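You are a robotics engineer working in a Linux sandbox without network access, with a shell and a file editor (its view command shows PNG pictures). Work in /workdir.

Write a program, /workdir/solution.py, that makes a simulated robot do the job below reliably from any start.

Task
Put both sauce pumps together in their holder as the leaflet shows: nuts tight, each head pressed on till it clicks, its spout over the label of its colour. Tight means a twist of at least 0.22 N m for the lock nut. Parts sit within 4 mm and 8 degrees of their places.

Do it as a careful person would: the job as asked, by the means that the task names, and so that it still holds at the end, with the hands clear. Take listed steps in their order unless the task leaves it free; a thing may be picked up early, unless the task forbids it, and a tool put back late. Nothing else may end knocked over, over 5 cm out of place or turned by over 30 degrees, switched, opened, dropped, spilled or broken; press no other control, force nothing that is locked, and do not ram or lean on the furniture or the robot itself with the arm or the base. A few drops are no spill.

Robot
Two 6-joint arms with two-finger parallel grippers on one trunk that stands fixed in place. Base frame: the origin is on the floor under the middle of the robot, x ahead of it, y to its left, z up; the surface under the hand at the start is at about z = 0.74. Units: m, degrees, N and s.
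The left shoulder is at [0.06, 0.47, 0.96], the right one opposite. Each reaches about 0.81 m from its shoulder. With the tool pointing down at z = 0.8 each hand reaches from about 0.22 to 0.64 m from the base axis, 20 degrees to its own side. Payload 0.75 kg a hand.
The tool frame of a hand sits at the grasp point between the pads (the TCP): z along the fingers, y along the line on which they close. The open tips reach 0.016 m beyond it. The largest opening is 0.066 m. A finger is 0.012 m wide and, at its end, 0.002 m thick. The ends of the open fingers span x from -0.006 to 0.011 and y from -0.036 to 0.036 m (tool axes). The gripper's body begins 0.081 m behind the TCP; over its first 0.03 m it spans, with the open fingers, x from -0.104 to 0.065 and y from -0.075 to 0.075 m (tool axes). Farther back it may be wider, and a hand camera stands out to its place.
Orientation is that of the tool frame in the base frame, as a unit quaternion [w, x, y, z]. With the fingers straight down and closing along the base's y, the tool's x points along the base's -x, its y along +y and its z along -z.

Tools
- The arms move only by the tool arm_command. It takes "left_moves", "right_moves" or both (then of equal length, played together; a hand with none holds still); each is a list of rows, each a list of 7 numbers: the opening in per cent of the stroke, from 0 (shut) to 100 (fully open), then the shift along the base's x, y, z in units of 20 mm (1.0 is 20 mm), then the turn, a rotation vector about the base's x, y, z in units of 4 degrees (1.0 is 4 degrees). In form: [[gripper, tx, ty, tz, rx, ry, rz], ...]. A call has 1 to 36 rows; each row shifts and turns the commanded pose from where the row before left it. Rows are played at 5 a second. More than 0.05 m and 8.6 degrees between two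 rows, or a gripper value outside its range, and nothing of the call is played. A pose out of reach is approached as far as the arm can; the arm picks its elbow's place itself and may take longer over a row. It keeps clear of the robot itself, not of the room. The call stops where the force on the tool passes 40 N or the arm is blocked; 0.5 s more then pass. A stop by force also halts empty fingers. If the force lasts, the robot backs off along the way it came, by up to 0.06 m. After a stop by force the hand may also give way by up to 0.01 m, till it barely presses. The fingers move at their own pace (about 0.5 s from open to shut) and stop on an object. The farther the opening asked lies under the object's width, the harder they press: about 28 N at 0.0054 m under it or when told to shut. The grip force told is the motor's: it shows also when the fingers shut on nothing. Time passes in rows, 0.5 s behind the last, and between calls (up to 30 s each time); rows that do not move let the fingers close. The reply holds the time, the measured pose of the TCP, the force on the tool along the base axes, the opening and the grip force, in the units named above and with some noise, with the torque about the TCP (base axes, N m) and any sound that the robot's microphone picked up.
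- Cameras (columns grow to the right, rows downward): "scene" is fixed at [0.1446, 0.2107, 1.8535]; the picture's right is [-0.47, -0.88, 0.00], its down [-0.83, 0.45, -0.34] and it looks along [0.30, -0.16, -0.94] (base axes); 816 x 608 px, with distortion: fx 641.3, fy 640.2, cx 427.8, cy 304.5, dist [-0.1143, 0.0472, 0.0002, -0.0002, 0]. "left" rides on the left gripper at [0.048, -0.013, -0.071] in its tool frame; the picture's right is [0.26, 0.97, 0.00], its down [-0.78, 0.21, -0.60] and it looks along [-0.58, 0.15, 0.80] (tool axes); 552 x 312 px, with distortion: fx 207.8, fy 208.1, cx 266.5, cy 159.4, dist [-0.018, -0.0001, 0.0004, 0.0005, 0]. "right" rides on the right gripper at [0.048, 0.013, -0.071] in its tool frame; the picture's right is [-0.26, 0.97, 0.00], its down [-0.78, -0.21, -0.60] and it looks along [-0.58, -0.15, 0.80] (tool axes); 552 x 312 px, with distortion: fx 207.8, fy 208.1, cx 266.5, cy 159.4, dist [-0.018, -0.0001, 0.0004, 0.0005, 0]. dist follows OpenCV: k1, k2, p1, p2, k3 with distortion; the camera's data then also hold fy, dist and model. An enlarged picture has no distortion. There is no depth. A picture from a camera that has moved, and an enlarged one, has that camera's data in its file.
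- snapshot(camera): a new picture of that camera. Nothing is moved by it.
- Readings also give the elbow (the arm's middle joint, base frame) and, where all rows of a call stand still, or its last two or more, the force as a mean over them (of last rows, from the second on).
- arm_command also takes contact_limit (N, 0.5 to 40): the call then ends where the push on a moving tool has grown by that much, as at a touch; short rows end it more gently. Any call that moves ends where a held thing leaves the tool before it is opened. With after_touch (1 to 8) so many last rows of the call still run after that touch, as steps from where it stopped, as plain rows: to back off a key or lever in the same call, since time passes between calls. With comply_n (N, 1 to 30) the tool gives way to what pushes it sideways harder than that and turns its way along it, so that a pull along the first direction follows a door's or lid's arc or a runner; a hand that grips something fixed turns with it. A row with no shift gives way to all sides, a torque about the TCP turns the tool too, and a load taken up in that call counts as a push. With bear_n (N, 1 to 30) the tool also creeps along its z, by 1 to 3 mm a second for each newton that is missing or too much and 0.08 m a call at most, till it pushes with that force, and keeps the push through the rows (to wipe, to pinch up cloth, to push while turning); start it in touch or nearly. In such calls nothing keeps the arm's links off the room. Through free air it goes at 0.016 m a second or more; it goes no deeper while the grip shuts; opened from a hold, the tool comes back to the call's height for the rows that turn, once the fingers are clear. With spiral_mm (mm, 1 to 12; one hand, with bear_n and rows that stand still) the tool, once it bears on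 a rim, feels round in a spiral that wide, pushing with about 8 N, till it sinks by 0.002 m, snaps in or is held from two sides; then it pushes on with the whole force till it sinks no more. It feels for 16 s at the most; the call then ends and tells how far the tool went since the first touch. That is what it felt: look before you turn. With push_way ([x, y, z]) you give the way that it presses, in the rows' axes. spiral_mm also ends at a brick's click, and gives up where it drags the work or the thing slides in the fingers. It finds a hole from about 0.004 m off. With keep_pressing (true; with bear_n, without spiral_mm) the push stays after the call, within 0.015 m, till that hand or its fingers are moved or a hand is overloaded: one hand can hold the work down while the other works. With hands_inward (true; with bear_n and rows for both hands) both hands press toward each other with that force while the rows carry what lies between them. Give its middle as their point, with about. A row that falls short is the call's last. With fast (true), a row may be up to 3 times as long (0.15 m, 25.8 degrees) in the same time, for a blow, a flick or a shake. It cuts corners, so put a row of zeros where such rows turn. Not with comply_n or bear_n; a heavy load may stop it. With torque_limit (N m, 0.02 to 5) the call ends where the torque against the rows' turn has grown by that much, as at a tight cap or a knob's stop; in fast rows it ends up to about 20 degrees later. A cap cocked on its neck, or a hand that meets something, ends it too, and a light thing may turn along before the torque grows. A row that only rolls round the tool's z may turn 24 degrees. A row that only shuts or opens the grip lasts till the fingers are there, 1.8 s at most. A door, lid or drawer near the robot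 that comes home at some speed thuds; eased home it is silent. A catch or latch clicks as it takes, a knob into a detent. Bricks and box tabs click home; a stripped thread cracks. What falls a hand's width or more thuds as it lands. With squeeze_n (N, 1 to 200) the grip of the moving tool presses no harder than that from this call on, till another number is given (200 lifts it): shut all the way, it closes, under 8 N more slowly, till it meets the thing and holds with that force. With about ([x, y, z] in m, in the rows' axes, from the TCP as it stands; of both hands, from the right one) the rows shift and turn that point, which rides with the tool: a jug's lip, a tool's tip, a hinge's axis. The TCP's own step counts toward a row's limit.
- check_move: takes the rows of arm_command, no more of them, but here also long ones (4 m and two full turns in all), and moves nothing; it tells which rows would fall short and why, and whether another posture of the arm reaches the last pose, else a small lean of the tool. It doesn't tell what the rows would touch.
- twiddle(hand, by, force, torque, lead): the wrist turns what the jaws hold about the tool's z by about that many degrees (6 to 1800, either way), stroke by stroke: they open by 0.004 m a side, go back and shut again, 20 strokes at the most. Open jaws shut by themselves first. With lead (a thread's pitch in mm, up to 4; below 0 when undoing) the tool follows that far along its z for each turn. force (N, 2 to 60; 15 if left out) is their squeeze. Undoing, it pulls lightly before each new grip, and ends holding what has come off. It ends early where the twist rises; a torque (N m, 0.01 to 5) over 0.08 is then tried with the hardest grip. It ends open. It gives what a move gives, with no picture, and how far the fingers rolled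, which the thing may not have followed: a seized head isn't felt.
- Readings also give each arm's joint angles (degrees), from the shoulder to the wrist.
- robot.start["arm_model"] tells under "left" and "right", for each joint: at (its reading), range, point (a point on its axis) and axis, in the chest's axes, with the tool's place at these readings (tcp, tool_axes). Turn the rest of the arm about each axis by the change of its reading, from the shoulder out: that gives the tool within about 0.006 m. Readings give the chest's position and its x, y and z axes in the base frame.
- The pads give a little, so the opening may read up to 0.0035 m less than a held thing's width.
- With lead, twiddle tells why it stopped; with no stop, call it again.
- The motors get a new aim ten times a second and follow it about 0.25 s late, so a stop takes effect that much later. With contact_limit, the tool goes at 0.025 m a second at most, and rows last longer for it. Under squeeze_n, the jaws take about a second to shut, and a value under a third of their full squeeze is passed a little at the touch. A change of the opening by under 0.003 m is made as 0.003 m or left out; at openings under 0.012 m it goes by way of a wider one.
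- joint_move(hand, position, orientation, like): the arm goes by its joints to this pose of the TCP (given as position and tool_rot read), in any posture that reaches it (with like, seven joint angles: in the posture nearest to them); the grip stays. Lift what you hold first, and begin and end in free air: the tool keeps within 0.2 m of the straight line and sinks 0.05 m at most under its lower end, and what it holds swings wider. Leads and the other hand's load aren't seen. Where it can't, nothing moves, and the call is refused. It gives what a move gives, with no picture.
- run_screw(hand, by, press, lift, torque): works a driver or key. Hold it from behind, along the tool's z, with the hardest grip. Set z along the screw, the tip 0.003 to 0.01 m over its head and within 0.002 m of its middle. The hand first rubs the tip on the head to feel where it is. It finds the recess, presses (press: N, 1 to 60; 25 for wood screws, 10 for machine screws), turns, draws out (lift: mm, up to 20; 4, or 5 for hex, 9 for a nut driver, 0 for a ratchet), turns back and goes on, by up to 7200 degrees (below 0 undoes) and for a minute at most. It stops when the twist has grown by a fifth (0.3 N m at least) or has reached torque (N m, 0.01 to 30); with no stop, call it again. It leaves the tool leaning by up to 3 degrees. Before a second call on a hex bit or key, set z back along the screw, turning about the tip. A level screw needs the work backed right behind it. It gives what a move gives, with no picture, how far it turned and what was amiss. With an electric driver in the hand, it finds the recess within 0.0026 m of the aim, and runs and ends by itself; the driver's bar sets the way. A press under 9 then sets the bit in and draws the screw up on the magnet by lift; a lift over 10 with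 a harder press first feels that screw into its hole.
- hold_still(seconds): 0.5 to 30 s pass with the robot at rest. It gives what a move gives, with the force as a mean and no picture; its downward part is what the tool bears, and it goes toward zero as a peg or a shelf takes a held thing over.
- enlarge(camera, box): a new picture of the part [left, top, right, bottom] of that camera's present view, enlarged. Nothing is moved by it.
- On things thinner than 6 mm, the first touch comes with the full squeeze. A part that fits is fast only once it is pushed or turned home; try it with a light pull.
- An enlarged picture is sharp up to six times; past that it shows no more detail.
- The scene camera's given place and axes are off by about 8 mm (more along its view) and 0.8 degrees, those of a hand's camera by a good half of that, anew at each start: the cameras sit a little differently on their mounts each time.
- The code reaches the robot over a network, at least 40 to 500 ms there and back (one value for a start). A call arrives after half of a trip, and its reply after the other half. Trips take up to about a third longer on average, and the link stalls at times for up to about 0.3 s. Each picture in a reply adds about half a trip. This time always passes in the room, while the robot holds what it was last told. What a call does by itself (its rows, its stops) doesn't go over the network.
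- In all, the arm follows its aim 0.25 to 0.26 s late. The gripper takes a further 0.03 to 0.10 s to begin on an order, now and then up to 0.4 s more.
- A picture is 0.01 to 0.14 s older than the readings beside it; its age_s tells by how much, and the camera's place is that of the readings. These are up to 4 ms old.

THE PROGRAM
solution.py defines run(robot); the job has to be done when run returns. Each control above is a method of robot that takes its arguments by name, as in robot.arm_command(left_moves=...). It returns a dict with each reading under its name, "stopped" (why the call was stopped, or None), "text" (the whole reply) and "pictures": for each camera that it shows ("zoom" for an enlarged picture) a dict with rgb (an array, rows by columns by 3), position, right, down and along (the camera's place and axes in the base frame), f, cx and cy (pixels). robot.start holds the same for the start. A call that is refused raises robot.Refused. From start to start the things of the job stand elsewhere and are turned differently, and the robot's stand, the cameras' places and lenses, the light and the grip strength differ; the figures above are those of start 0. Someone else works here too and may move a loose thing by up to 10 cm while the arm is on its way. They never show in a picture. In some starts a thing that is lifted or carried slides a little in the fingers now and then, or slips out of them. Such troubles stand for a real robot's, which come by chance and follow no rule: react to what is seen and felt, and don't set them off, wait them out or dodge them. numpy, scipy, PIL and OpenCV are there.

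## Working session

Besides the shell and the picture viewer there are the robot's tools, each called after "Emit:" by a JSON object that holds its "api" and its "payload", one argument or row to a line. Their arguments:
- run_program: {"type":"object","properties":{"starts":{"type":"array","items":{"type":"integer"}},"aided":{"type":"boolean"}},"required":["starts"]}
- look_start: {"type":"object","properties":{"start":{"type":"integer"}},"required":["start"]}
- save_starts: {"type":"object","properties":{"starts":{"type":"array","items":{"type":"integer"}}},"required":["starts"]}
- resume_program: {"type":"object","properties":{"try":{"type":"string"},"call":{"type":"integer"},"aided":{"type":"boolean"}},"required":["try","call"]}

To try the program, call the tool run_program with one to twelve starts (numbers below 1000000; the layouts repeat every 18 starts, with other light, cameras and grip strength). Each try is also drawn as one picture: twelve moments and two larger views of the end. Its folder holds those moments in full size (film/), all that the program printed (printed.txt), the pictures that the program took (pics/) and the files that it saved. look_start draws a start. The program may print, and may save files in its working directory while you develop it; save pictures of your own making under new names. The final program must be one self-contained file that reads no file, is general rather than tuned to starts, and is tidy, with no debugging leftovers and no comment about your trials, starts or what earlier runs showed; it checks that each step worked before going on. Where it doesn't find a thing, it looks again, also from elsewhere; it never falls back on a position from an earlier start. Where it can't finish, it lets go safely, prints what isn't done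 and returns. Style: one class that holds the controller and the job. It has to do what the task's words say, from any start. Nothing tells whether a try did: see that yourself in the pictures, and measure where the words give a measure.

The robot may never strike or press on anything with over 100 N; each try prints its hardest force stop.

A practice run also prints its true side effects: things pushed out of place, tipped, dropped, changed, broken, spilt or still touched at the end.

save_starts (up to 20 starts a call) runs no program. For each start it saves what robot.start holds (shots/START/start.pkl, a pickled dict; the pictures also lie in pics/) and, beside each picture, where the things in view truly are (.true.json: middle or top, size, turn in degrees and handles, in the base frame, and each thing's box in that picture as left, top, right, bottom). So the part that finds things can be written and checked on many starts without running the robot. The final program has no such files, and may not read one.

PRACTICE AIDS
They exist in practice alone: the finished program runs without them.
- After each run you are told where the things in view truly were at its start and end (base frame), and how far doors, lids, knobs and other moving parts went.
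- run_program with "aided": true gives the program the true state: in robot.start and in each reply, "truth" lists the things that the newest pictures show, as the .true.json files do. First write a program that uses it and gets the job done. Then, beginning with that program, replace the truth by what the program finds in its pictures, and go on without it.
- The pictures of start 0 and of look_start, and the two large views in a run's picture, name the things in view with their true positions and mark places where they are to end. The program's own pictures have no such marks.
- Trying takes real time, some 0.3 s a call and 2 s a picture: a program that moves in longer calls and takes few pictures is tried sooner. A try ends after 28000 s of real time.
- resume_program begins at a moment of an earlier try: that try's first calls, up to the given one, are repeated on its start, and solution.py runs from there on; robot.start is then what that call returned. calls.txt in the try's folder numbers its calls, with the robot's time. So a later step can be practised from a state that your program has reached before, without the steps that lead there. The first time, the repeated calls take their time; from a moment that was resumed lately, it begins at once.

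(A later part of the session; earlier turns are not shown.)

```bash
cd /workdir && sed -n 300,800p src/e2_job.py
```

```text
                    self.park(self.other(arm))
                return self.pick(arm, *choice, WAYS[kind], pump)
        for _, arm, part, hold, grip in sorted(self.spare_holds(parts, attempt), key=lambda option: option[0])[:8]:
            if self.plan_meeting(arm, kind, hold, grip, pump, 0):
                log('  spare hold', arm.name, _, grip.point, round(180 - lean(part.T @ hold) / DEG))
                return self.pick(arm, part, hold, grip, pump)
        raise RuntimeError(f'the {kind} is out of reach')

    # ------------------------------------------------------------ righting a part that has fallen over

    def spare_holds(self, parts, attempt):
        """Ways to take one of the parts from above by a spare grip: cost, arm, part, hold and grip."""
        chance, bodies = np.random.default_rng(attempt), self.bodies()
        turns = list(product(np.arange(0, 360, 20) * DEG, np.array([-15, 0, 15, 30, 40]) * DEG, np.array([-20, 0, 20]) * DEG))
        for part in parts:
            for rank, grip in enumerate(SPARE_GRIPS.get(part.kind, ())):
                point, axis = apply(part.T, grip.point), part.T[:3, :3] @ grip.axis
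                for yaw, tilt, roll in turns:
                    G = aimed(point, bearing(axis) + yaw, tilt, grip.depth) @ pose(-PAD)
                    G = about(point, np.r_[0, 0, 0, roll * heading(bearing(axis) + yaw)]) @ G
                    hand = apply(G, hand_points(grip.gape))
                    near = min(clearance(hand + UP * up, bodies) for up in (0, .03)) if abs(G[:3, 1] @ axis) < .1 else 0
                    if near > .002 and (hand[:, 2] - .1 * norm(hand - point)).min() > TABLE - .001:
                        for arm in self.arms:
                            cost = max(self.strain(arm, G), self.strain(arm, raised(G, .04))) + (max(.007 - near, 0) / .003) ** 2
                            if cost < 20:
                                cost += 3 * abs(roll) + .3 * rank + min(attempt, 3) * .5 * chance.random()
                                yield cost, arm, part, inv(part.T) @ G, grip

    def ready_pose(self, arm):
        """A pose high over everything, from which the hand can turn any way."""
        return aimed((.33, .27 * arm.side, 1.12), -35 * DEG * arm.side, 20 * DEG)

    def posture(self, arm, G):
        """The joint angles for the tool pose G, after a cost that grows toward their limits."""
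        q = self.joints_for(arm, G, self.joints_for(arm, self.ready_pose(arm), arm.rest))
        q[5] = wrap(q[5])
        cost = (q[3] / (100 * DEG)) ** 4 + (q[5] / np.pi) ** 2 + (q[5] / (145 * DEG)) ** 12
        cost += (max(30 * DEG - q[4], q[4] - 105 * DEG, 0) / (8 * DEG)) ** 2
        return cost + 100 * (stretch(arm, G) > REACH - .02 or norm(gap(self.tool(arm, q), G)) > .001), q

    def plan_meeting(self, giver, kind, held, grip, pump, attempt):
        """The pose in which to hold the part out and the other hand's hold on it, if there are any.

        Both hands lean toward each other by the same angle."""
        taker, way, holds, known = self.other(giver), WAYS[kind], [], {}
        options, chance = [(20, None)], np.random.default_rng(attempt)
        for cost, hold in self.holds(kind):
            near = min(hand_clearance(held, grip.gape, backed(hold, back), way.gape) for back in (0, .015, .03))
            if near > .002:
                cost += (max(.012 - near, 0) / .004) ** 2 + self.placing(taker, kind, pump, hold, known)[0]
                holds.append((cost + min(attempt, 2) * .4 * chance.random(), hold))
        for cost, hold in sorted(holds, key=lambda option: option[0])[:40:2]:
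            down, aside = unit(held[:3, 2] + hold[:3, 2]), unit(hold[:3, 2] - held[:3, 2]) * giver.side
            pair = pose((held + hold)[:3, 3] / 2, np.array([np.cross(aside, down), aside, down]).T)
            for place, yaw, tilt in product(MEETING_PLACES, np.array([-25, 0, 25]) * DEG, np.array([-20, 10, 40]) * DEG):
                T = aimed(place, yaw, tilt) @ inv(pair)
                total = cost + self.posture(giver, T @ held)[0]
                if total < min(option[0] for option in options):
                    options.append((total + self.posture(taker, T @ hold)[0], (T, hold)))
        log('  meeting', len(holds), 'cost %.1f' % min(o[0] for o in options))
        return best(options)

    def reorient(self, arm, G):
        """Go to G by the joints, high in the air."""
        step = self.posture(arm, G)[1] - arm.q
        self.follow(arm, [arm.q + step * s for s in eased(4 + int(abs(step).max() / (5 * DEG)))])
        if self.stop:
            raise RuntimeError(f'the {arm.name} arm was stopped on its way')

    def take_over(self, taker, part, hold):
        """Come at the part in the other hand along the fingers, and shut them on it."""
        def goal(back):
            return backed(self.where(part) @ hold, back)
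        self.reorient(taker, goal(.1))
        for back, slack in ((.045, FALLEN), (.02, SLIDE)):
            self.glide(taker, goal(back), pace=.02)
            self.loosen(part, np.array(slack) / 2)
            if self.stop or not self.look(taker, [part], slack=slack)[0]:
                raise RuntimeError(f'the {part.kind} could not be seen in the other hand')
        self.glide(taker, goal(0), pace=.012)
        self.shut_on(taker, part, WAYS[part.kind], goal)

    def hand_over(self, giver, pump, attempt):
        """Pass the part to the other hand, which takes it by the usual grip."""
        taker, part = self.other(giver), giver.load
        plan = self.plan_meeting(giver, part.kind, inv(part.T), giver.grip, pump, attempt)
        if not plan:
            raise RuntimeError(f'the {part.kind} could not be handed over')
        (T, hold), taker.opening = plan, WAYS[part.kind].gape
        for arm in (taker, giver):
            self.travel(arm, self.ready_pose(arm))
        empty, gape = taker, taker.opening
        try:
            self.reorient(giver, T @ inv(part.T))
            self.look(giver, [part])
            self.take_over(taker, part, hold)
            empty, gape, giver.load, taker.taken_at = giver, giver.grip.gape, None, None
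        finally:
            self.set_grip(empty, gape)
            if norm(gap(self.tool(empty), self.ready_pose(empty))[:3]) > .02:
                self.glide(empty, backed(self.tool(empty), .02), backed(self.tool(empty), .1), pace=.02)
            for arm in (empty, self.other(empty)):
                self.reorient(arm, self.ready_pose(arm))
        self.look(taker, [part])

    def spare_place(self, arm):
        """A tool pose that stands the held part on a free place at the arm's own side."""
        options = []
        for x, y, yaw in product((.35, .42, .49), (.22, .3, .38), np.arange(0, 360, 30) * DEG):
            G = pose((x, y * arm.side, TRAY), yaw=yaw) @ inv(arm.load.T)
            options.append((self.strain(arm, G) - 300 * self.room(arm, G), G))
        return best(options)

    # ------------------------------------------------------------ setting it in

    def member(self, name, pump):
        return self.holder if name == 'holder' else pump.parts[name]

    def seat(self, kind, pump, height=0.):
        """The upright pose of a part at that height over the place where it meets its guide."""
        way = WAYS[kind]
        T = self.where(self.member(way.guide, pump)) @ pose((pump.x * (kind == 'jar'), 0, 0))
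        top = .1 if way.guide == 'plunger' else way.mouth
        return pose(apply(T, UP * (top + min(height, 0))) + UP * (way.mouth - top + max(height, 0)), yaw=bearing(T[:, 0]))

    def look_at_joint(self, arm, part, pump, slack=None):
        """Fit the part together with what it goes on. Tells whether its guide was seen, and whether it was."""
        guide, kind = self.member(WAYS[part.kind].guide, pump), part.kind
        below = [pump.parts.get('nut', pump.parts['barrel'])] if guide.kind == 'plunger' else [self.holder] * (kind == 'cover')
        below = [thing for thing in below if thing is not part]
        rim = spots('', .06 if kind in ('jar', 'cover') else .024, -.07 if guide.kind == 'plunger' and below else -.025)[0][1]
        points = np.r_[self.points_of(part), apply(self.seat(kind, pump), rim)]
        points = points[points[:, 2] >= points[-1, 2] - .001 - .07 * (kind in ('nut', 'collar'))]
        if part.on is arm:
            return self.look(arm, [part, *below, guide], points)[::-1][::len(below) + 1]
        return self.look(arm, [*below, guide, part], points, slack)[-2:]

    def bring(self, arm, part, pump, attempt):
        """Carry the held part over its seat. Gives the tool pose as a function of its height over it."""
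        yaw = self.placing(arm, part.kind, pump, inv(part.T), {})[1]

        def goal(height):
            return self.seat(part.kind, pump, height) @ pose(yaw=yaw) @ inv(part.T)
        aside = (0, 0, 30 * DEG, -30 * DEG)[attempt % 4]
        self.watch(self.other(arm), self.seat(part.kind, pump, .01)[:3, 3], facing(goal(0)) + aside)
        self.travel(arm, self.within_reach(arm, goal(.018)))
        return goal

    def line_up(self, arm, part, pump, goal):
        way = WAYS[part.kind]
        self.jostle(pump)
        for _ in range(3):
            self.loosen(part, (.0005, .0007, .5 * DEG, .5 * DEG))
            known = goal(0)
            guide_seen, part_seen = np.any([self.look_at_joint(eye, part, pump) for eye in (arm, self.other(arm))], 0)
            if not guide_seen:
                self.rise(arm, .03)
                self.check_holder(self.other(arm))
            if not (guide_seen and part_seen):
                raise RuntimeError(f'the {part.kind} or the {way.guide} under it could not be seen')
            change = gap(goal(0) @ part.T, known @ part.T)
            self.settle_at(arm, lambda: goal(.005), way.fit, .0025, part.T)
            log('  off', gap(self.tool(arm) @ part.T, goal(.005) @ part.T) * S, 'change', change * S)
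            if norm(change[:3]) < 2.5 * way.fit:
                break

    def offset(self, part, pump):
        """How far the part is aside of its way into the pump, and how deep it is in."""
        T = self.where(part)
        depth = gap(self.seat(part.kind, pump), T)[2]
        return norm(gap(self.seat(part.kind, pump, -depth), T)[:2]), depth

    def enter(self, arm, part, pump, goal):
        """Lower the part in stages, so that it is never pressed hard on a rim."""
        way, soft = WAYS[part.kind], part.kind == 'spring'
        stages = sorted({min(depth, way.travel) for depth in ((.005, .014, 1) if soft else (.009, .025, 1))} - {0})
        for depth in stages:
            if depth == stages[0]:
                self.rise(arm, self.offset(part, pump)[1] - depth, pace=.015, trust=0)
            else:
                self.glide(arm, goal(-depth), pace=.015, trust=0)
            if depth < .02:
                self.loosen(part, (.0007, .001, 1 * DEG, .5 * DEG))
                self.look_at_joint(self.other(arm), part, pump)
            elif self.offset(part, pump)[1] < depth - .006:
                arm.lag = arm.lag / 2
                self.glide(arm, goal(-depth), pace=.015, trust=0)
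            aside, reached = self.offset(part, pump)
            log('  enter %.0f' % (1000 * depth), gap(self.where(part), self.seat(part.kind, pump)) * S, self.reply[arm.name + '_force'])
            least = max(depth - .012, -.001 if 'head' in part.kind else .001 if soft else .002)
            if reached < least or soft and depth < .02 and aside > .0028:
                raise RuntimeError(f'the {part.kind} caught on the {way.guide}')

    def press_on(self, arm, head, pump, goal):
        """Push the held head straight down on its stem, harder and harder, till it clicks."""
        self.sounds, trim = '', np.zeros(6)

        def upright():
            return self.joints_for(arm, goal(-self.offset(head, pump)[1]), arm.q)
        for force in PRESSES:
            self.bear(arm, upright() + trim, -force * UP, apply(self.where(head), UP * HEAD.height))
            trim = trim + .8 * (upright() - arm.q)
            clicked = 'snap' in self.sounds or 'click' in self.sounds
            log('   press', force, self.reply[arm.name + '_force'], self.reply[arm.name + '_wrist_torque'], gap(self.tool(arm), goal(0)) * S, trim / DEG, arm.width)
            aside, depth = self.offset(head, pump)
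            if clicked or self.stop or aside > .007 or force > 12 and depth < .003:
                break
        self.bear(arm, upright(), np.zeros(3), self.tool(arm)[:3, 3])
        self.loosen(head, (.001, .002, 2 * DEG, 1 * DEG))
        self.jostle(pump)
        seen = self.look_at_joint(self.other(arm), head, pump)[1]
        log('  pressed', clicked, seen, np.array(self.offset(head, pump)) * 1000)
        if not (clicked or seen and self.offset(head, pump)[1] > HEAD.mouth - HEAD.rest - .002):
            raise RuntimeError(f'the {head.kind} did not click')

    def put_in_place(self, part, pump, T):
        """Note that the part, last seen at T, has come to rest in the pump."""
        way = WAYS[part.kind]
        bed = self.member(way.bed, pump)
        yaw = bearing((inv(self.where(bed)) @ T)[:, 0]) if 'head' in part.kind else 0.
        part.home = pose((pump.x * (part.kind == 'jar'), 0, way.rest), yaw=yaw)
        self.suppose(part, self.where(bed) @ part.home, way.play, bed)
        pump.parts[part.kind] = part

    def take_back(self, part, pump, lost):
        """Note that the part is not in its place after all."""
        del pump.parts[part.kind]
        self.suppose(part, self.where(part), (.002, .001, 1 * DEG, 2 * DEG))
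        part.home, part.lost = None, lost

    def let_go(self, arm, part, pump):
        """Open the fingers, draw back and see that the part has come to rest in its place."""
        T, helper = self.where(part), self.other(arm)
        arm.load = None
        self.set_grip(arm, WAYS[part.kind].gape)
        self.suppose(part, T, STILL)
        self.rise(arm, .045)
        if part.kind == 'spring':
            part.shape = spring_model(part.phase)
        if part.kind in ('ball', 'spring') and all(self.look_at_joint(eye, part, pump, STILL)[1] for eye in (helper, arm)):
            raise RuntimeError(f'the {part.kind} did not drop into the barrel')
        self.put_in_place(part, pump, T)
        if part.kind not in ('ball', 'spring') and 'head' not in part.kind:
            self.jostle(pump)
            seen = any([self.look_at_joint(eye, part, pump, STUCK)[1] for eye in (helper, arm)])
            if not seen:
                self.watch(helper, T[:3, 3], facing(self.tool(arm)) + 40 * DEG)
                seen = self.look_at_joint(helper, part, pump, STUCK)[1]
            miss = gap(part.T, part.home)
            log('  seated', seen, miss * S)
            if not seen or norm(miss[:2]) > .005 or abs(miss[2]) > .0035 or norm(miss[3:5]) > 4 * DEG:
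                self.take_back(part, pump, not seen)
                raise RuntimeError(f'the {part.kind} did not come to rest in its place')

    def back_off(self, arm):
        """Open the empty hand and take it up and clear."""
        self.set_grip(arm, max(arm.opening, min(arm.width + .02, .066)))
        self.rise(arm, .04)

    def carrier(self):
        """The arm that holds a part, if any does."""
        return next((arm for arm in self.arms if arm.load is not None), None)

    def fit_part(self, kind, pump):
        """Take a part of that kind and set it in, trying again after whatever goes wrong."""
        for attempt in range(8):
            try:
                if attempt and self.carrier():
                    self.lift_clear(self.carrier(), pump)
                elif attempt:
                    for arm in self.arms:
                        self.back_off(arm)
                if not self.carrier():
                    self.take(kind, pump, attempt)
                if self.carrier().grip is not WAYS[kind]:
                    self.hand_over(self.carrier(), pump, attempt)
                arm = self.carrier()
                part = arm.load
                goal = self.bring(arm, part, pump, attempt)
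                self.line_up(arm, part, pump, goal)
                self.enter(arm, part, pump, goal)
                if 'head' in kind:
                    self.press_on(arm, part, pump, goal)
                self.let_go(arm, part, pump)
                return
            except RuntimeError as error:
                print(f'Setting in the {kind}: {error}.')
                log('TROUBLE', error)
        raise RuntimeError(f'the {kind} could not be set in')

    # ------------------------------------------------------------ turning nuts and heads

    def grasp_in_place(self, part, yaw, tilt):
        return pose(self.where(part)[:3, 3]) @ self.grasp(part.kind, yaw, tilt)

    def turning_ranges(self, part, pump):
        """For each arm and tilt, the unbroken ranges of yaws through which the hand can turn the part."""
        way, ranges = WAYS[part.kind], []
        others = self.bodies([self.holder, *pump.parts.values()])
        for arm, tilt in product(self.arms, np.array([25, 30, 35, 40]) * DEG):
            def free(yaw):
                G = self.grasp_in_place(part, yaw, tilt)
                return stretch(arm, G) < REACH - .006 and self.room(arm, G, way.gape, others) > .012
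            for usable, yaws in groupby(self.radial(arm, self.where(part)[:3, 3]) + np.arange(-55, 56, 5) * DEG, free):
                if usable:
                    ranges.append((arm, tilt, list(yaws)))
        if not ranges:
            raise RuntimeError(f'the {part.kind} is out of reach')
        return ranges

    def reach_round(self, arm, part, pump, yaw, tilt):
        """Bring the open fingers down round a part that is in place."""
        def goal(height=0.):
            return self.within_reach(arm, raised(self.grasp_in_place(part, yaw, tilt), height))
        if norm(gap(self.tool(self.other(arm)), goal())[:2]) < .3:
            self.park(self.other(arm))
        arm.opening = WAYS[part.kind].gape
        self.travel(arm, goal(.045))
        self.jostle(pump)
        if not self.look(arm, [pump.parts['cover'], part])[1]:
            raise RuntimeError(f'the {part.kind} could not be seen')
        self.glide(arm, goal(.02), goal(.006))
        self.settle_at(arm, goal, .0012, .0025)

    def swing(self, arm, part, yaw, tilt, sink=0., pace=8 * DEG, **options):
        """Turn the hand round the part to that yaw. Gives how far it has turned."""
        first, path = facing(self.tool(arm)), [arm.q]
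        angle = wrap(yaw - first)
        for s in eased(3 + int(1.5 * abs(angle) / pace)):
            path.append(self.joints_for(arm, raised(self.grasp_in_place(part, first + s * angle, tilt), -sink), path[-1]))
        self.follow(arm, path[1:], **options)
        return wrap(facing(self.tool(arm)) - first)

    def screw(self, arm, nut, yaw, tilt):
        """Turn the gripped nut till the hand is at that yaw, and note how far that has sunk it."""
        turned = -self.swing(arm, nut, yaw, tilt, .001, trust=0)
        nut.home = pose(UP * max(nut.T[2, 3] - PITCH * turned / (2 * np.pi), NUT_SEAT))
        nut.T = raised(nut.T, nut.home[2, 3] - nut.T[2, 3])
        log('   screw %.1f' % (turned / DEG), arm.width, self.reply[arm.name + '_wrist_torque'], self.reply[arm.name + '_force'], truth_of(self, nut))

    def twist_home(self, arm, nut, last, tilt):
        """Turn the gripped nut in short steps toward the yaw last, till it bears the twist. Gives the twists felt."""
        twists = [0.]
        while wrap(facing(self.tool(arm)) - last) > 0 and not self.stop and len(twists) < 20:
            self.screw(arm, nut, facing(self.tool(arm)) - 8 * DEG, tilt)
            twists.append(self.twist[arm.name])
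            if min(twists[-2:]) > TWIST or sum(twist > TWIST / 2 for twist in twists) > 5:
                break
        return np.array(twists)

    def tighten(self, pump):
        """Run the nut down in long, light strokes, then twist it home with the full grip."""
        nut, gape = pump.parts['nut'], WAYS['nut'].gape
        arm, tilt, yaws = best((yaws[0] - yaws[-1] + tilt - .4 * (arm is self.right), (arm, tilt, yaws))
                               for arm, tilt, yaws in self.turning_ranges(nut, pump))
        log('  tighten', arm.name, tilt / DEG, yaws[0] / DEG, yaws[-1] / DEG)
        self.reach_round(arm, nut, pump, yaws[-1], tilt)
        twists = np.zeros(2)
        for stroke in range(5 + int(1400 * DEG / max(yaws[-1] - yaws[0], 20 * DEG))):
            free = (nut.T[2, 3] - NUT_SEAT) / PITCH * 2 * np.pi - 20 * DEG
            final = free < 20 * DEG
            first = (yaws[-1] + 2 * yaws[len(yaws) // 2]) / 3 if final else yaws[-1]
            self.swing(arm, nut, first, tilt, trust=.5)
            if final:
                self.settle_at(arm, lambda: self.grasp_in_place(nut, first, tilt), .001, .002)
                self.set_grip(arm, 0, squeeze_n=200)
                twists = np.r_[twists, self.twist_home(arm, nut, yaws[0], tilt)]
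                self.bear(arm, arm.q, np.zeros(3), nut.T[:3, 3])
            else:
                self.set_grip(arm, .048)
                self.screw(arm, nut, max(yaws[0], first - free), tilt)
            self.set_grip(arm, gape)
            if stroke % 3 == 2 or free < 250 * DEG:
                self.jostle(pump)
                self.look(arm, [pump.parts['cover'], nut], slack=STUCK)
            tight = twists[-2:].min() > TWIST or (twists > .85 * TWIST).sum() > 7
            if tight and nut.T[2, 3] < NUT_SEAT + .002:
                nut.home = pose(UP * NUT_SEAT)
                self.rise(arm, .08)
                print(f'The nut of the {pump.colour} pump is tight; it bore a twist of {np.sort(twists)[-2]:.2f} N m.')
                return
        raise RuntimeError('the nut would not come tight')

    def aim_spout(self, pump, arm):
        """Have the arm look at the head, and turn it till its spout is over the label."""
        head = pump.parts[pump.colour + ' head']
        for _ in range(7):
            self.jostle(pump)
            self.loosen(head, (0, 0, 0, 3 * DEG))
            if not self.look(arm, [pump.parts['nut'], head], slack=(.002, .002, 2 * DEG, 20 * DEG))[1]:
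                raise RuntimeError(f'the {head.kind} could not be seen')
            spout = bearing(self.where(head)[:, 0])
            error = wrap(bearing(self.holder.T[:, 0]) + SPOUT_WAY - spout)
            log('  spout error %.1f' % (error / DEG), truth_of(self, head))
            if abs(error) < 3 * DEG:
                return
            options = []
            for hand, tilt, yaws in self.turning_ranges(head, pump):
                for first, angle in product(yaws, (error, error - np.sign(error) * 2 * np.pi)):
                    last, askew = np.clip(first + angle, yaws[0], yaws[-1]), abs(wrap(first - spout, np.pi))
                    if askew < SPOUT_ASIDE and abs(last - first) > DEG:
                        rest = abs(first + angle - last)
                        cost = min(20 * rest, 1) + rest + .3 * (askew + tilt + (hand is not arm))
                        options.append((cost, (hand, tilt, first, last)))
            if not options:
                break
            arm, tilt, first, last = best(options)
            log('  turn head', arm.name, tilt / DEG, first / DEG, last / DEG)
            self.reach_round(arm, head, pump, first, tilt)
            self.set_grip(arm, 0, squeeze_n=15)
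            turned = self.swing(arm, head, facing(self.tool(arm)) + last - first, tilt, pace=6 * DEG, trust=0, torque_limit=.3)
            self.set_grip(arm, WAYS[head.kind].gape)
            head.T = head.T @ pose(yaw=turned)
            self.rise(arm, .04)
        raise RuntimeError(f'the spout of the {head.kind} could not be turned over its label')

    # ------------------------------------------------------------ the job

    def repeat(self, step, *arguments):
        """Do a step, trying again after a look at the holder if it goes wrong."""
        for tries_left in (2, 1, 0):
            try:
                return step(*arguments)
            except RuntimeError as error:
                log('TROUBLE', error)
                if not tries_left:
                    raise
                print(f'Trying again because {error}.')
                for arm in self.arms:
                    self.back_off(arm)
                self.check_holder(self.arms[tries_left % 2])

    def check_spout(self, pump):
        point = self.where(pump.parts[pump.colour + ' head'])[:3, 3]
        arm = self.nearer_arm(point)
        self.park(self.other(arm))
        self.watch(arm, point, bearing(self.holder.T[:, 0]), (45, 55), .18)
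        self.look(arm, [self.holder])
        self.aim_spout(pump, arm)

    def assemble(self):
        self.find_all()
        self.repeat(self.draw_holder_near)
        mark(self, 'found')
        for step in STEPS:
            shoulder = self.arm_for(step).points[1]
            for pump in sorted(self.pumps, key=lambda pump: -norm(apply(self.holder.T, (pump.x, 0, 0)) - shoulder)):
                self.fit_part(pump.colour + ' head' if step == 'head' else step, pump)
                if step == 'nut':
                    self.repeat(self.tighten, pump)
                if step == 'head':
                    self.repeat(self.check_spout, pump)
                self.done.append((step, pump.colour))
                mark(self, step + '_' + pump.colour)
        self.repeat(self.push_holder_back)
        for pump in self.pumps:
            self.repeat(self.check_spout, pump)
        if norm(self.way_home(self.holder.T)[0]) > .05:
            raise RuntimeError('the holder could not be pushed back to its place')

    def clear_hands(self):
        """Put down what is held, if may be where it was taken, and move both hands away."""
        for arm in self.arms:
            try:
                part = arm.load
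                if part is not None:
                    G = self.spare_place(arm) if arm.taken_at is None else arm.taken_at
                    self.rise(arm, .06)
                    self.travel(arm, raised(G, .04))
                    self.approach(arm, G, .03, trust=0)
                    arm.load = None
                    self.suppose(part, self.where(part), NUDGE)
                self.back_off(arm)
                self.park(arm)
            except (RuntimeError, self.robot.Refused) as error:
                print(f'The {arm.name} hand could not be cleared: {error}.')

    def work(self):
        try:
            self.assemble()
            print('Both pumps are put together.')
        except Exception as error:
            log(traceback.format_exc())
            left = [f'{step} of the {colour} pump' for step in STEPS for colour in ('red', 'yellow')
                    if (step, colour) not in self.done]
            print(f'Stopped because {error}. Not done: {", ".join(left) or "the last checks"}.')
        finally:
            self.clear_hands()
```

```bash
cd /workdir && cat src/dev.py src/dr.py src/x.py src/f_run.py; cat mock.py; cat t17.py; cat m.sh
```

```text
import pickle, resource, os, time, sys, traceback
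np.set_printoptions(precision=2, suppress=True, linewidth=200)
class Counter:
    def __init__(s, robot):
        s._r = robot; s.n = 0; s.start = robot.start; s.Refused = robot.Refused; s.truth = robot.start.get('truth')
    def __getattr__(s, k):
        f = getattr(s._r, k)
        def g(**kw):
            s.n += 1
            r = f(**kw)
            if r.get('truth') is not None: s.truth = r['truth']
            if k != 'enlarge':
                with open('calls.pkl', 'ab') as out:
                    pickle.dump((s.n, k, kw, {a: b for a, b in r.items() if a not in ('pictures', 'truth', 'arm_model')}, [x.name for x in traceback.extract_stack()[-8:-1]]), out)
            return r
        return g
def slim(view):
    return Record(**{**{k: v for k, v in vars(view).items() if k not in ('image', 'maps')}, 'rgb': view.image.astype(np.uint8)})
def fat(view):
    view.image = view.rgb.astype(np.float32); view.maps = {}; return view
LOG = None
def log(*a):
    global LOG
    if LOG is None: LOG = open('log.txt', 'a')
    print(*a, file=LOG, flush=True)
def dump(job, name, **extra):
    d = {k: v for k, v in vars(job).items() if k not in ('robot', 'view')}
    d['reply'] = {k: v for k, v in job.reply.items() if k != 'pictures'}
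    shapes = [t.shape for t in job.things]
    for t in job.things: t.shape = None
    pickle.dump((d, extra), open(name, 'wb'))
    for t, x in zip(job.things, shapes): t.shape = x
def load(name, robot=None):
    d, extra = pickle.load(open(name, 'rb'))
    job = PumpFitter.__new__(PumpFitter); vars(job).update(d); job.robot = robot
    for t in job.things: t.shape = MODELS.get(t.kind)
    return job, extra
def drawn(job, view, things=None, scale=2, flip=True):
    job.place_view(view)
    im = cv2.resize(view.image.astype(np.uint8), None, fx=scale, fy=scale, interpolation=cv2.INTER_CUBIC)
    for t in ([t for t in job.things if not t.lost] if things is None else things):
        P, D = edges(t.shape, job.where(t), view.T[:3, 3], job.bodies([t]))
        if not len(P): continue
        uv = project(view, P); n = across(view, P, D); ok = shows(view, uv)
        for p, m in zip((uv[ok] + .5) * scale - .5, n[ok]):
            d = np.array([-m[1], m[0]]) * 1.2
            cv2.line(im, tuple(np.round((p - d) * 16).astype(int)), tuple(np.round((p + d) * 16).astype(int)), (255, 0, 255), 1, cv2.LINE_AA, 4)
    return im[::-1, ::-1].copy() if flip else im
S = np.array([1e3, 1e3, 1e3, 57.3, 57.3, 57.3])
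def save(job, view):
    os.makedirs('o', exist_ok=True)
    cv2.imwrite('o/%03d.jpg' % job.robot.n, drawn(job, view, scale=1.5)[:, :, ::-1], [1, 92])
    v = slim(view); v.blind = np.packbits(v.blind)
    dump(job, 'o/%03d.pkl' % job.robot.n, view=v)
def shot(name):
    job, e = load(name); v = e['view']; v.blind = np.unpackbits(v.blind)[:v.size.prod()].reshape(v.size[::-1])
    return job, job.place_view(fat(v))
def begin(robot, ckpt):
    if ckpt is None:
        return PumpFitter(Counter(robot))
    job, e = load('/workdir/runs/' + ckpt, Counter(robot)); job.robot.n = e['n']
    return job
def mark(job, name):
    dump(job, name + '.pkl', n=job.robot.n); log('== mark', name, 'call', job.robot.n, 't %.0f' % job.reply['t'], time.strftime('%H:%M:%S'), 'cpu %.0f' % time.process_time(), 'rss', resource.getrusage(0).ru_maxrss // 1024)
def truth(job, *names):
    for t in job.robot.truth or []:
        if not names or any(n in t['name'] for n in names): log('   truth', t['name'], t['centre'], t['yaw'], t['tilt'], t['foot_top_z'])
NAMES={'jar':'square sauce jar','cover':'jar cover','barrel':'pump barrel','plunger':'pump plunger','spring':'return spring','ball':'valve ball','collar':'portion collar','nut':'lock nut','red head':'red pump head','yellow head':'yellow pump head','holder':'sauce pump holder'}
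MIDDLE={'jar':(0,0,.055),'cover':(0,0,.0155),'barrel':(0,0,.063),'plunger':(0,0,.05),'spring':(0,0,.03),'ball':(0,0,.008),'collar':(0,0,.007),'nut':(0,0,.0125),'red head':(.0345,0,.014),'yellow head':(.0345,0,.014),'holder':(0,-.027,.0475)}
def truth_of(job, thing, truth=None):
    tr = [x for x in (truth or getattr(job.robot, 'truth', None) or []) if x['name'] == NAMES.get(thing.kind)]
    if not tr: return ''
    T = job.where(thing); P = apply(T, MIDDLE[thing.kind])
    x = min(tr, key=lambda x: norm(np.array(x['centre']) - P))
    return 'T[%.0f %.0f %.0f y%.0f t%d z%.3f]' % (*((np.array(x['centre']) - P) * 1e3), wrap(x['yaw'] - bearing(T[:, 0]) / DEG, thing.shape.period / DEG) if thing.shape.period else x['yaw'], x['tilt'], x['foot_top_z'][0])
def log_look(job, arm, thing, before):
    f = job.last_fit
    log('   look', job.robot.n, arm.name[0], thing.kind, '%.2f n%d s%.1f' % (f.support, f.count, f.surprise) if f else 'none', np.round(gap(job.where(thing), before) * S, 1) if f and f.support >= SEEN else '', truth_of(job, thing))
def log_reply(job, reply):
    job.reply = reply
    heard = [l for l in reply.get('text', '').splitlines() if l.startswith('heard')]
    if reply.get('stopped') or heard: log('STOP' if reply.get('stopped') else 'HEARD', getattr(job.robot, 'n', 0), reply.get('stopped'), heard, reply['left_grip_width'], reply['right_grip_width'])
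    first = reply.get('text', '').split('\n')[0]
    if not reply.get('stopped') and first and not first.startswith('t:'): log('   text', getattr(job.robot, 'n', 0), first[:200])
def plain_hold(job, arm, part):
    way, others = WAYS[part.kind], job.bodies([part])
    return best((cost + job.strain(arm, part.T @ hold) + (max(.015 - job.room(arm, part.T @ hold, way.gape, others), 0) / .005) ** 2, hold) for cost, hold in job.holds(part.kind))
def spill(job, arm, part, rng, taken=(), tumble=50):
    """dev: let the held part fall from a tilted hand over a free spot"""
    y0, y1 = (.12, .5) if arm is job.left else (-.48, -.1)
    spots_ = np.c_[rng.uniform(.32, .56, 300), rng.uniform(y0, y1, 300), np.full(300, .755)]
    bodies = job.bodies([part])
    p = max(spots_, key=lambda p: min([clearance(p[None] + spots('', .03, 0)[0][1], bodies)] + [norm(p[:2] - t[:2]) - .08 for t in taken]))
    h = rng.uniform(.03, .1) + WAYS[part.kind].height
    G = aimed((p[0], p[1], .75 + h), job.radial(arm, p) + rng.uniform(-.4, .4), 20 * DEG)
    job.travel(arm, job.within_reach(arm, raised(G, .02)))
    G = job.tool(arm) @ small(np.r_[0, 0, 0, rng.choice([-1, 1]) * tumble * DEG * rng.uniform(.6, 1), 0, 0])
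    job.glide(arm, G, pace=.06)
    T = job.where(part); arm.load = None
    job.set_grip(arm, .066); job.robot.hold_still(seconds=1.5)
    part.T, part.on, part.lost = T, None, True
    log('SPILL', part.kind, T[:3, 3], 'h %.2f' % h)
    return T[:3, 3]
def run(robot):
    job = begin(robot, None)
    try:
        job.find_all(); mark(job, 'found')
        seed = int(os.getcwd().split('start')[-1]); rng = np.random.default_rng(seed)
        PumpFitter.over_seat = lambda *a: False
        PumpFitter.lift_clear = lambda job, arm, pump: job.rise(arm, .035, pace=.015)
        kinds = [['jar', 'barrel', 'nut', 'red head', 'collar'], ['cover', 'plunger', 'spring', 'yellow head', 'nut']][seed % 2]
        taken, out = [], {}
        for kind in kinds:
            arm = job.arm_for(kind); part = job.parts[kind][0]
            try:
                job.park(job.other(arm))
                job.pick(arm, part, plain_hold(job, arm, part), None)
                taken.append(spill(job, arm, part, rng, taken, 70 if kind in ('nut', 'cover', 'collar') or 'head' in kind else 45 if kind == 'jar' else 25))
                job.watch(arm, np.r_[taken[-1][:2], .75], 0, (50, 60), .25)
                v = job.photograph(arm, widened(np.r_[taken[-1][:2], .76][None], .08)); save(job, v)
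                truth(job, NAMES[kind]); log('pic', job.robot.n)
            except RuntimeError as e:
                log('TROUBLE', e); arm.load = None; job.back_off(arm)
        views = job.survey(job.arms)
        dump(job, 'views.pkl', views=[slim(v) for v in views], truth=job.robot.truth)
        mark(job, 'spilt')
    except Exception:
        log(traceback.format_exc())
def run(robot):
    job = begin(robot, None)
    try:
        job.work()
    except Exception:
        log(traceback.format_exc())
    mark(job, 'end')


def run(robot):
    PumpFitter(robot).work()
# kinematic stand-in for the robot: checks the planning code for slips of the pen, reach and joint ranges
import core, json, glob
from core import *
core.save=lambda *a: None
core.mark=lambda job,name: V and print('==',name,'%.0f'%job.robot.t,'cpu %.0f'%time.process_time())
V='-v' in sys.argv
core.log=(lambda *a: print(*a)) if V else (lambda *a: print('  ',*a) if any(k in str(a[0]) for k in('TROUBLE','drag','push back','touch','tighten','turn head')) else None)
core.log_look=lambda *a: None
core.log_reply=lambda job,r: setattr(job,"reply",r)
LO=np.array([-175,-104,2,-175,-105,-175])*DEG; HI=np.array([175,70,178,175,126,175])*DEG
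class Mock:
    Refused=ZeroDivisionError
    def __init__(s,start): s.start=start; s.t=0; s.n=0; s.turned=0; s.far=0; s.near=9; s.bad=set(); s.hands=9
    def bind(s,job):
        s.job=job; s.q={a.name:a.q.copy() for a in job.arms}; s.cmd={a.name:command(a,a.q) for a in job.arms}; s.w={a.name:.066 for a in job.arms}
    def reply(s,**k):
        r={'t':s.t,'stopped':None,'text':'t: 0'}
        for a in s.job.arms:
            T=chain(a,s.q[a.name])[0]; x,y,z,w=Rotation.from_matrix(T[:3,:3]).as_quat(); j=np.zeros(7); j[JOINTS]=s.q[a.name]/DEG
            r.update({a.name+'_position':T[:3,3],a.name+'_tool_rot':[w,x,y,z],a.name+'_joint angles':j,a.name+'_grip_width':s.w[a.name],a.name+'_force':0,a.name+'_finger_force':0,a.name+'_wrist_torque':[0,0,.5*(s.turned>1085*DEG)]})
        r.update(k); return r
    def arm_command(s,left_moves=None,right_moves=None,torque_limit=None,**k):
        a=s.job.left if left_moves else s.job.right; rows=np.array(left_moves or right_moves); s.n+=1; s.t+=.2*len(rows)+.8
        assert len(rows)<=36 and norm(rows[:,1:4]).max()<=2.5 and norm(rows[:,4:]).max()<=2.15
        fn=[f.name for f in traceback.extract_stack()]; y0=facing(s.cmd[a.name]); out={}
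        for r in rows:
            s.cmd[a.name]=about(s.cmd[a.name][:3,3],np.r_[r[1:4]*.02,r[4:]*4*DEG])@s.cmd[a.name]
            q=solve(a,s.cmd[a.name],s.q[a.name])
            if 'bear' in fn: continue
            far=norm(gap(chain(a,q)[0],s.cmd[a.name])); q=q+DROOP*loads(a,q+DROOP*loads(a,q)/STIFFNESS)/STIFFNESS
            s.q[a.name]=q; T=chain(a,q)[0]; s.far=max(s.far,stretch(a,T))
            if (q<LO).any() or (q>HI).any() or far>1e-3: s.bad.add((fn[-5],fn[-4],a.name,tuple(np.where((q<LO)|(q>HI))[0])))
            if abs(q[4])<s.near: s.near=abs(q[4]); s.nearat=(a.name,fn[-6:-3],np.round(T[:3,3],2))
            s.roll=max(getattr(s,'roll',0),abs(q[3])); s.spin=max(getattr(s,'spin',0),abs(q[5]))
        if 'shove' in fn:
            f=sys._getframe(2); s.q[a.name]=f.f_locals['q']
        b=s.job.other(a); d=min(norm(apply(s.job.tool(a),[0,0,-u])-apply(s.job.tool(b),[0,0,-v])) for u in(0,.1,.2) for v in(0,.1,.2))
        if d<s.hands: s.hands=d; s.handsat=fn[-6:-3]
        g=rows[-1,0]*.00066; P=s.job.tool(a)[:3,3]
        if 'press_on' in fn: out['text']='heard: snap'
        elif 'drag' in fn: s.w[a.name]=max(g,.014)
        elif a.load is None or g>s.w[a.name]:
            near=[(norm(apply(s.job.where(t),UP*WAYS[t.kind].height)-P),np.mean(WAYS[t.kind].widths)) for t in s.job.things if t.kind in WAYS]+[(9,0)]
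            s.w[a.name]=max(g,min(near)[1] if min(near)[0]<.06 else 0)
            if 'let_go' in fn: out['text']='heard: thud'; s.turned=0
        if 'screw' in fn: s.turned+=wrap(y0-facing(s.cmd[a.name]))
        return s.reply(**out)
for n in [int(x) for x in sys.argv[1:] if x[0]!='-']:
    start=pickle.load(open('shots/%d/start.pkl'%n,'rb')); rob=Mock(start); job=PumpFitter(rob); rob.bind(job); t0=time.process_time()
    TR={}
    for f in glob.glob('shots/%d/pics/*.true.json'%n):
        d=json.load(open(f)); d=d if isinstance(d,list) else d.get('things',d)
        for t in d: TR.setdefault(t['name'],{})[tuple(t['centre'])]=t
    b=np.array(max(TR['pump barrel'],key=lambda c:c[1]))[:2]-(.535,-.191)
    FIX={'nut':[(.45,-.313),(.45,-.393)],'ball':[(.39,-.191),(.39,-.256)],'collar':[(.315,-.191),(.315,-.256)],'spring':[(.46,-.191),(.46,-.256)],'barrel':[(.535,-.191),(.535,-.256)],'red head':[(.372,-.322)],'yellow head':[(.33,-.45)]}
    def find_all():
        for a in job.arms: job.park(a)
        job.survey(job.arms)
        job.holder=job.new_thing('holder'); h=list(TR[NAMES['holder']].values())[0]
        job.suppose(job.holder,pose([*h['centre'][:2],.74],yaw=h['yaw']*DEG)@pose((0,.027,0)),NUDGE); job.holder.home=job.holder.T; job.parts={}
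        for k in SEARCH_ORDER:
            job.parts[k]=[]
            L=[(np.array(c)+b,180 if k=='red head' else n*47) for c in FIX[k]] if k in FIX else [(t['centre'][:2],t['yaw']) for t in TR[NAMES[k]].values()]
            for c,y in L:
                t=job.new_thing(k); job.suppose(t,pose([*c,.745],yaw=y*DEG),NUDGE); job.parts[k].append(t)
        job.pumps=[Record(x=x,colour=c,parts={}) for x,c in((-.06,'red'),(.06,'yellow'))]
        job.find_trays([])
    def tinted(views,sp,T,shifts=np.zeros((1,3))):
        if sp and sp[0][0]=='blue': return ((shifts[:,1]<-.156+b[1])&(shifts[:,0]>.27+b[0])).astype(float)
        return np.ones(len(shifts))
    core.tinted=tinted; job.find_all=find_all; job.photograph=lambda *a: setattr(rob,'t',rob.t+1.2)
    job.sight=lambda view,thing,*a: 0. if thing.kind in('spring','ball') and thing.on is None and job.over_seat(thing,job.pumps[0])+job.over_seat(thing,job.pumps[1]) else .9
    job.measure=lambda *a: None
    print('layout',n); job.work()
    print('   t %.0f calls %d cpu %.0f stretch %.3f minpitch %.0f hands %.3f'%(rob.t,rob.n,time.process_time()-t0,rob.far,rob.near/DEG,rob.hands),rob.nearat,'roll %.0f spin %.0f'%(rob.roll/DEG,rob.spin/DEG),rob.bad or '')
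# offline: find the fallen parts in the survey views of the drop test
import core,sys,glob,re
from core import *
core.log=lambda *a: print('    ',*a) if '-v' in sys.argv else None
core.save=lambda *a: None
from mont import mont
ims=[];ls=[]
for d in sorted(glob.glob('runs/038_*')):
    if sys.argv[1] not in ('all',d[14:]): continue
    job,e=load(d+'/views.pkl'); views=[fat(v) for v in e['views']]
    job.robot=Record(truth=e['truth'],n=0)
    for part in [t for t in job.things if t.lost]:
        t0=time.process_time(); arm=job.nearer_arm(part.T[:3,3]); vs=[v for v in views if v.arm is arm]; area=area_round(part.T)
        mem=job.remember(); out=[]
        for i,rest in enumerate(rests(part.kind)):
            job.recall(mem); job.find_parts([part],vs,area,rest)
            if not part.lost:
                out.append('%d:%s l%.0f %s'%(i,np.round(job.points_of(part).mean(0)*1000).astype(int),lean(part.T)/DEG,truth_of(job,part)))
                v=min(vs,key=lambda v:norm(project(v,job.points_of(part).mean(0))-v.centre)+500*norm(v.T[:3,3]-part.T[:3,3])); im=drawn(job,v,[part],2,False); c=(project(v,job.points_of(part).mean(0))*2).astype(int)
                im=np.pad(im,((400,400),(400,400),(0,0))); ims.append(im[c[1]+310:c[1]+490,c[0]+310:c[0]+490]); ls.append('%s %s %d'%(d[14:],part.kind,i))
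        job.recall(mem)
        print(d[14:],part.kind,'%.0fs'%(time.process_time()-t0),' | '.join(out),flush=True)
mont(ims,'v/f%s.png'%sys.argv[1],8,1,ls)
#!/bin/bash
# m.sh run cols scale n n n...
r=$(ls -d /workdir/runs/$1* | head -1); c=$2; s=$3; shift 3
f=""; for n in "$@"; do f="$f $r/o/$(printf %03d $n).jpg"; done
python3 /workdir/mont.py /workdir/v/a.png $c $s $f
```

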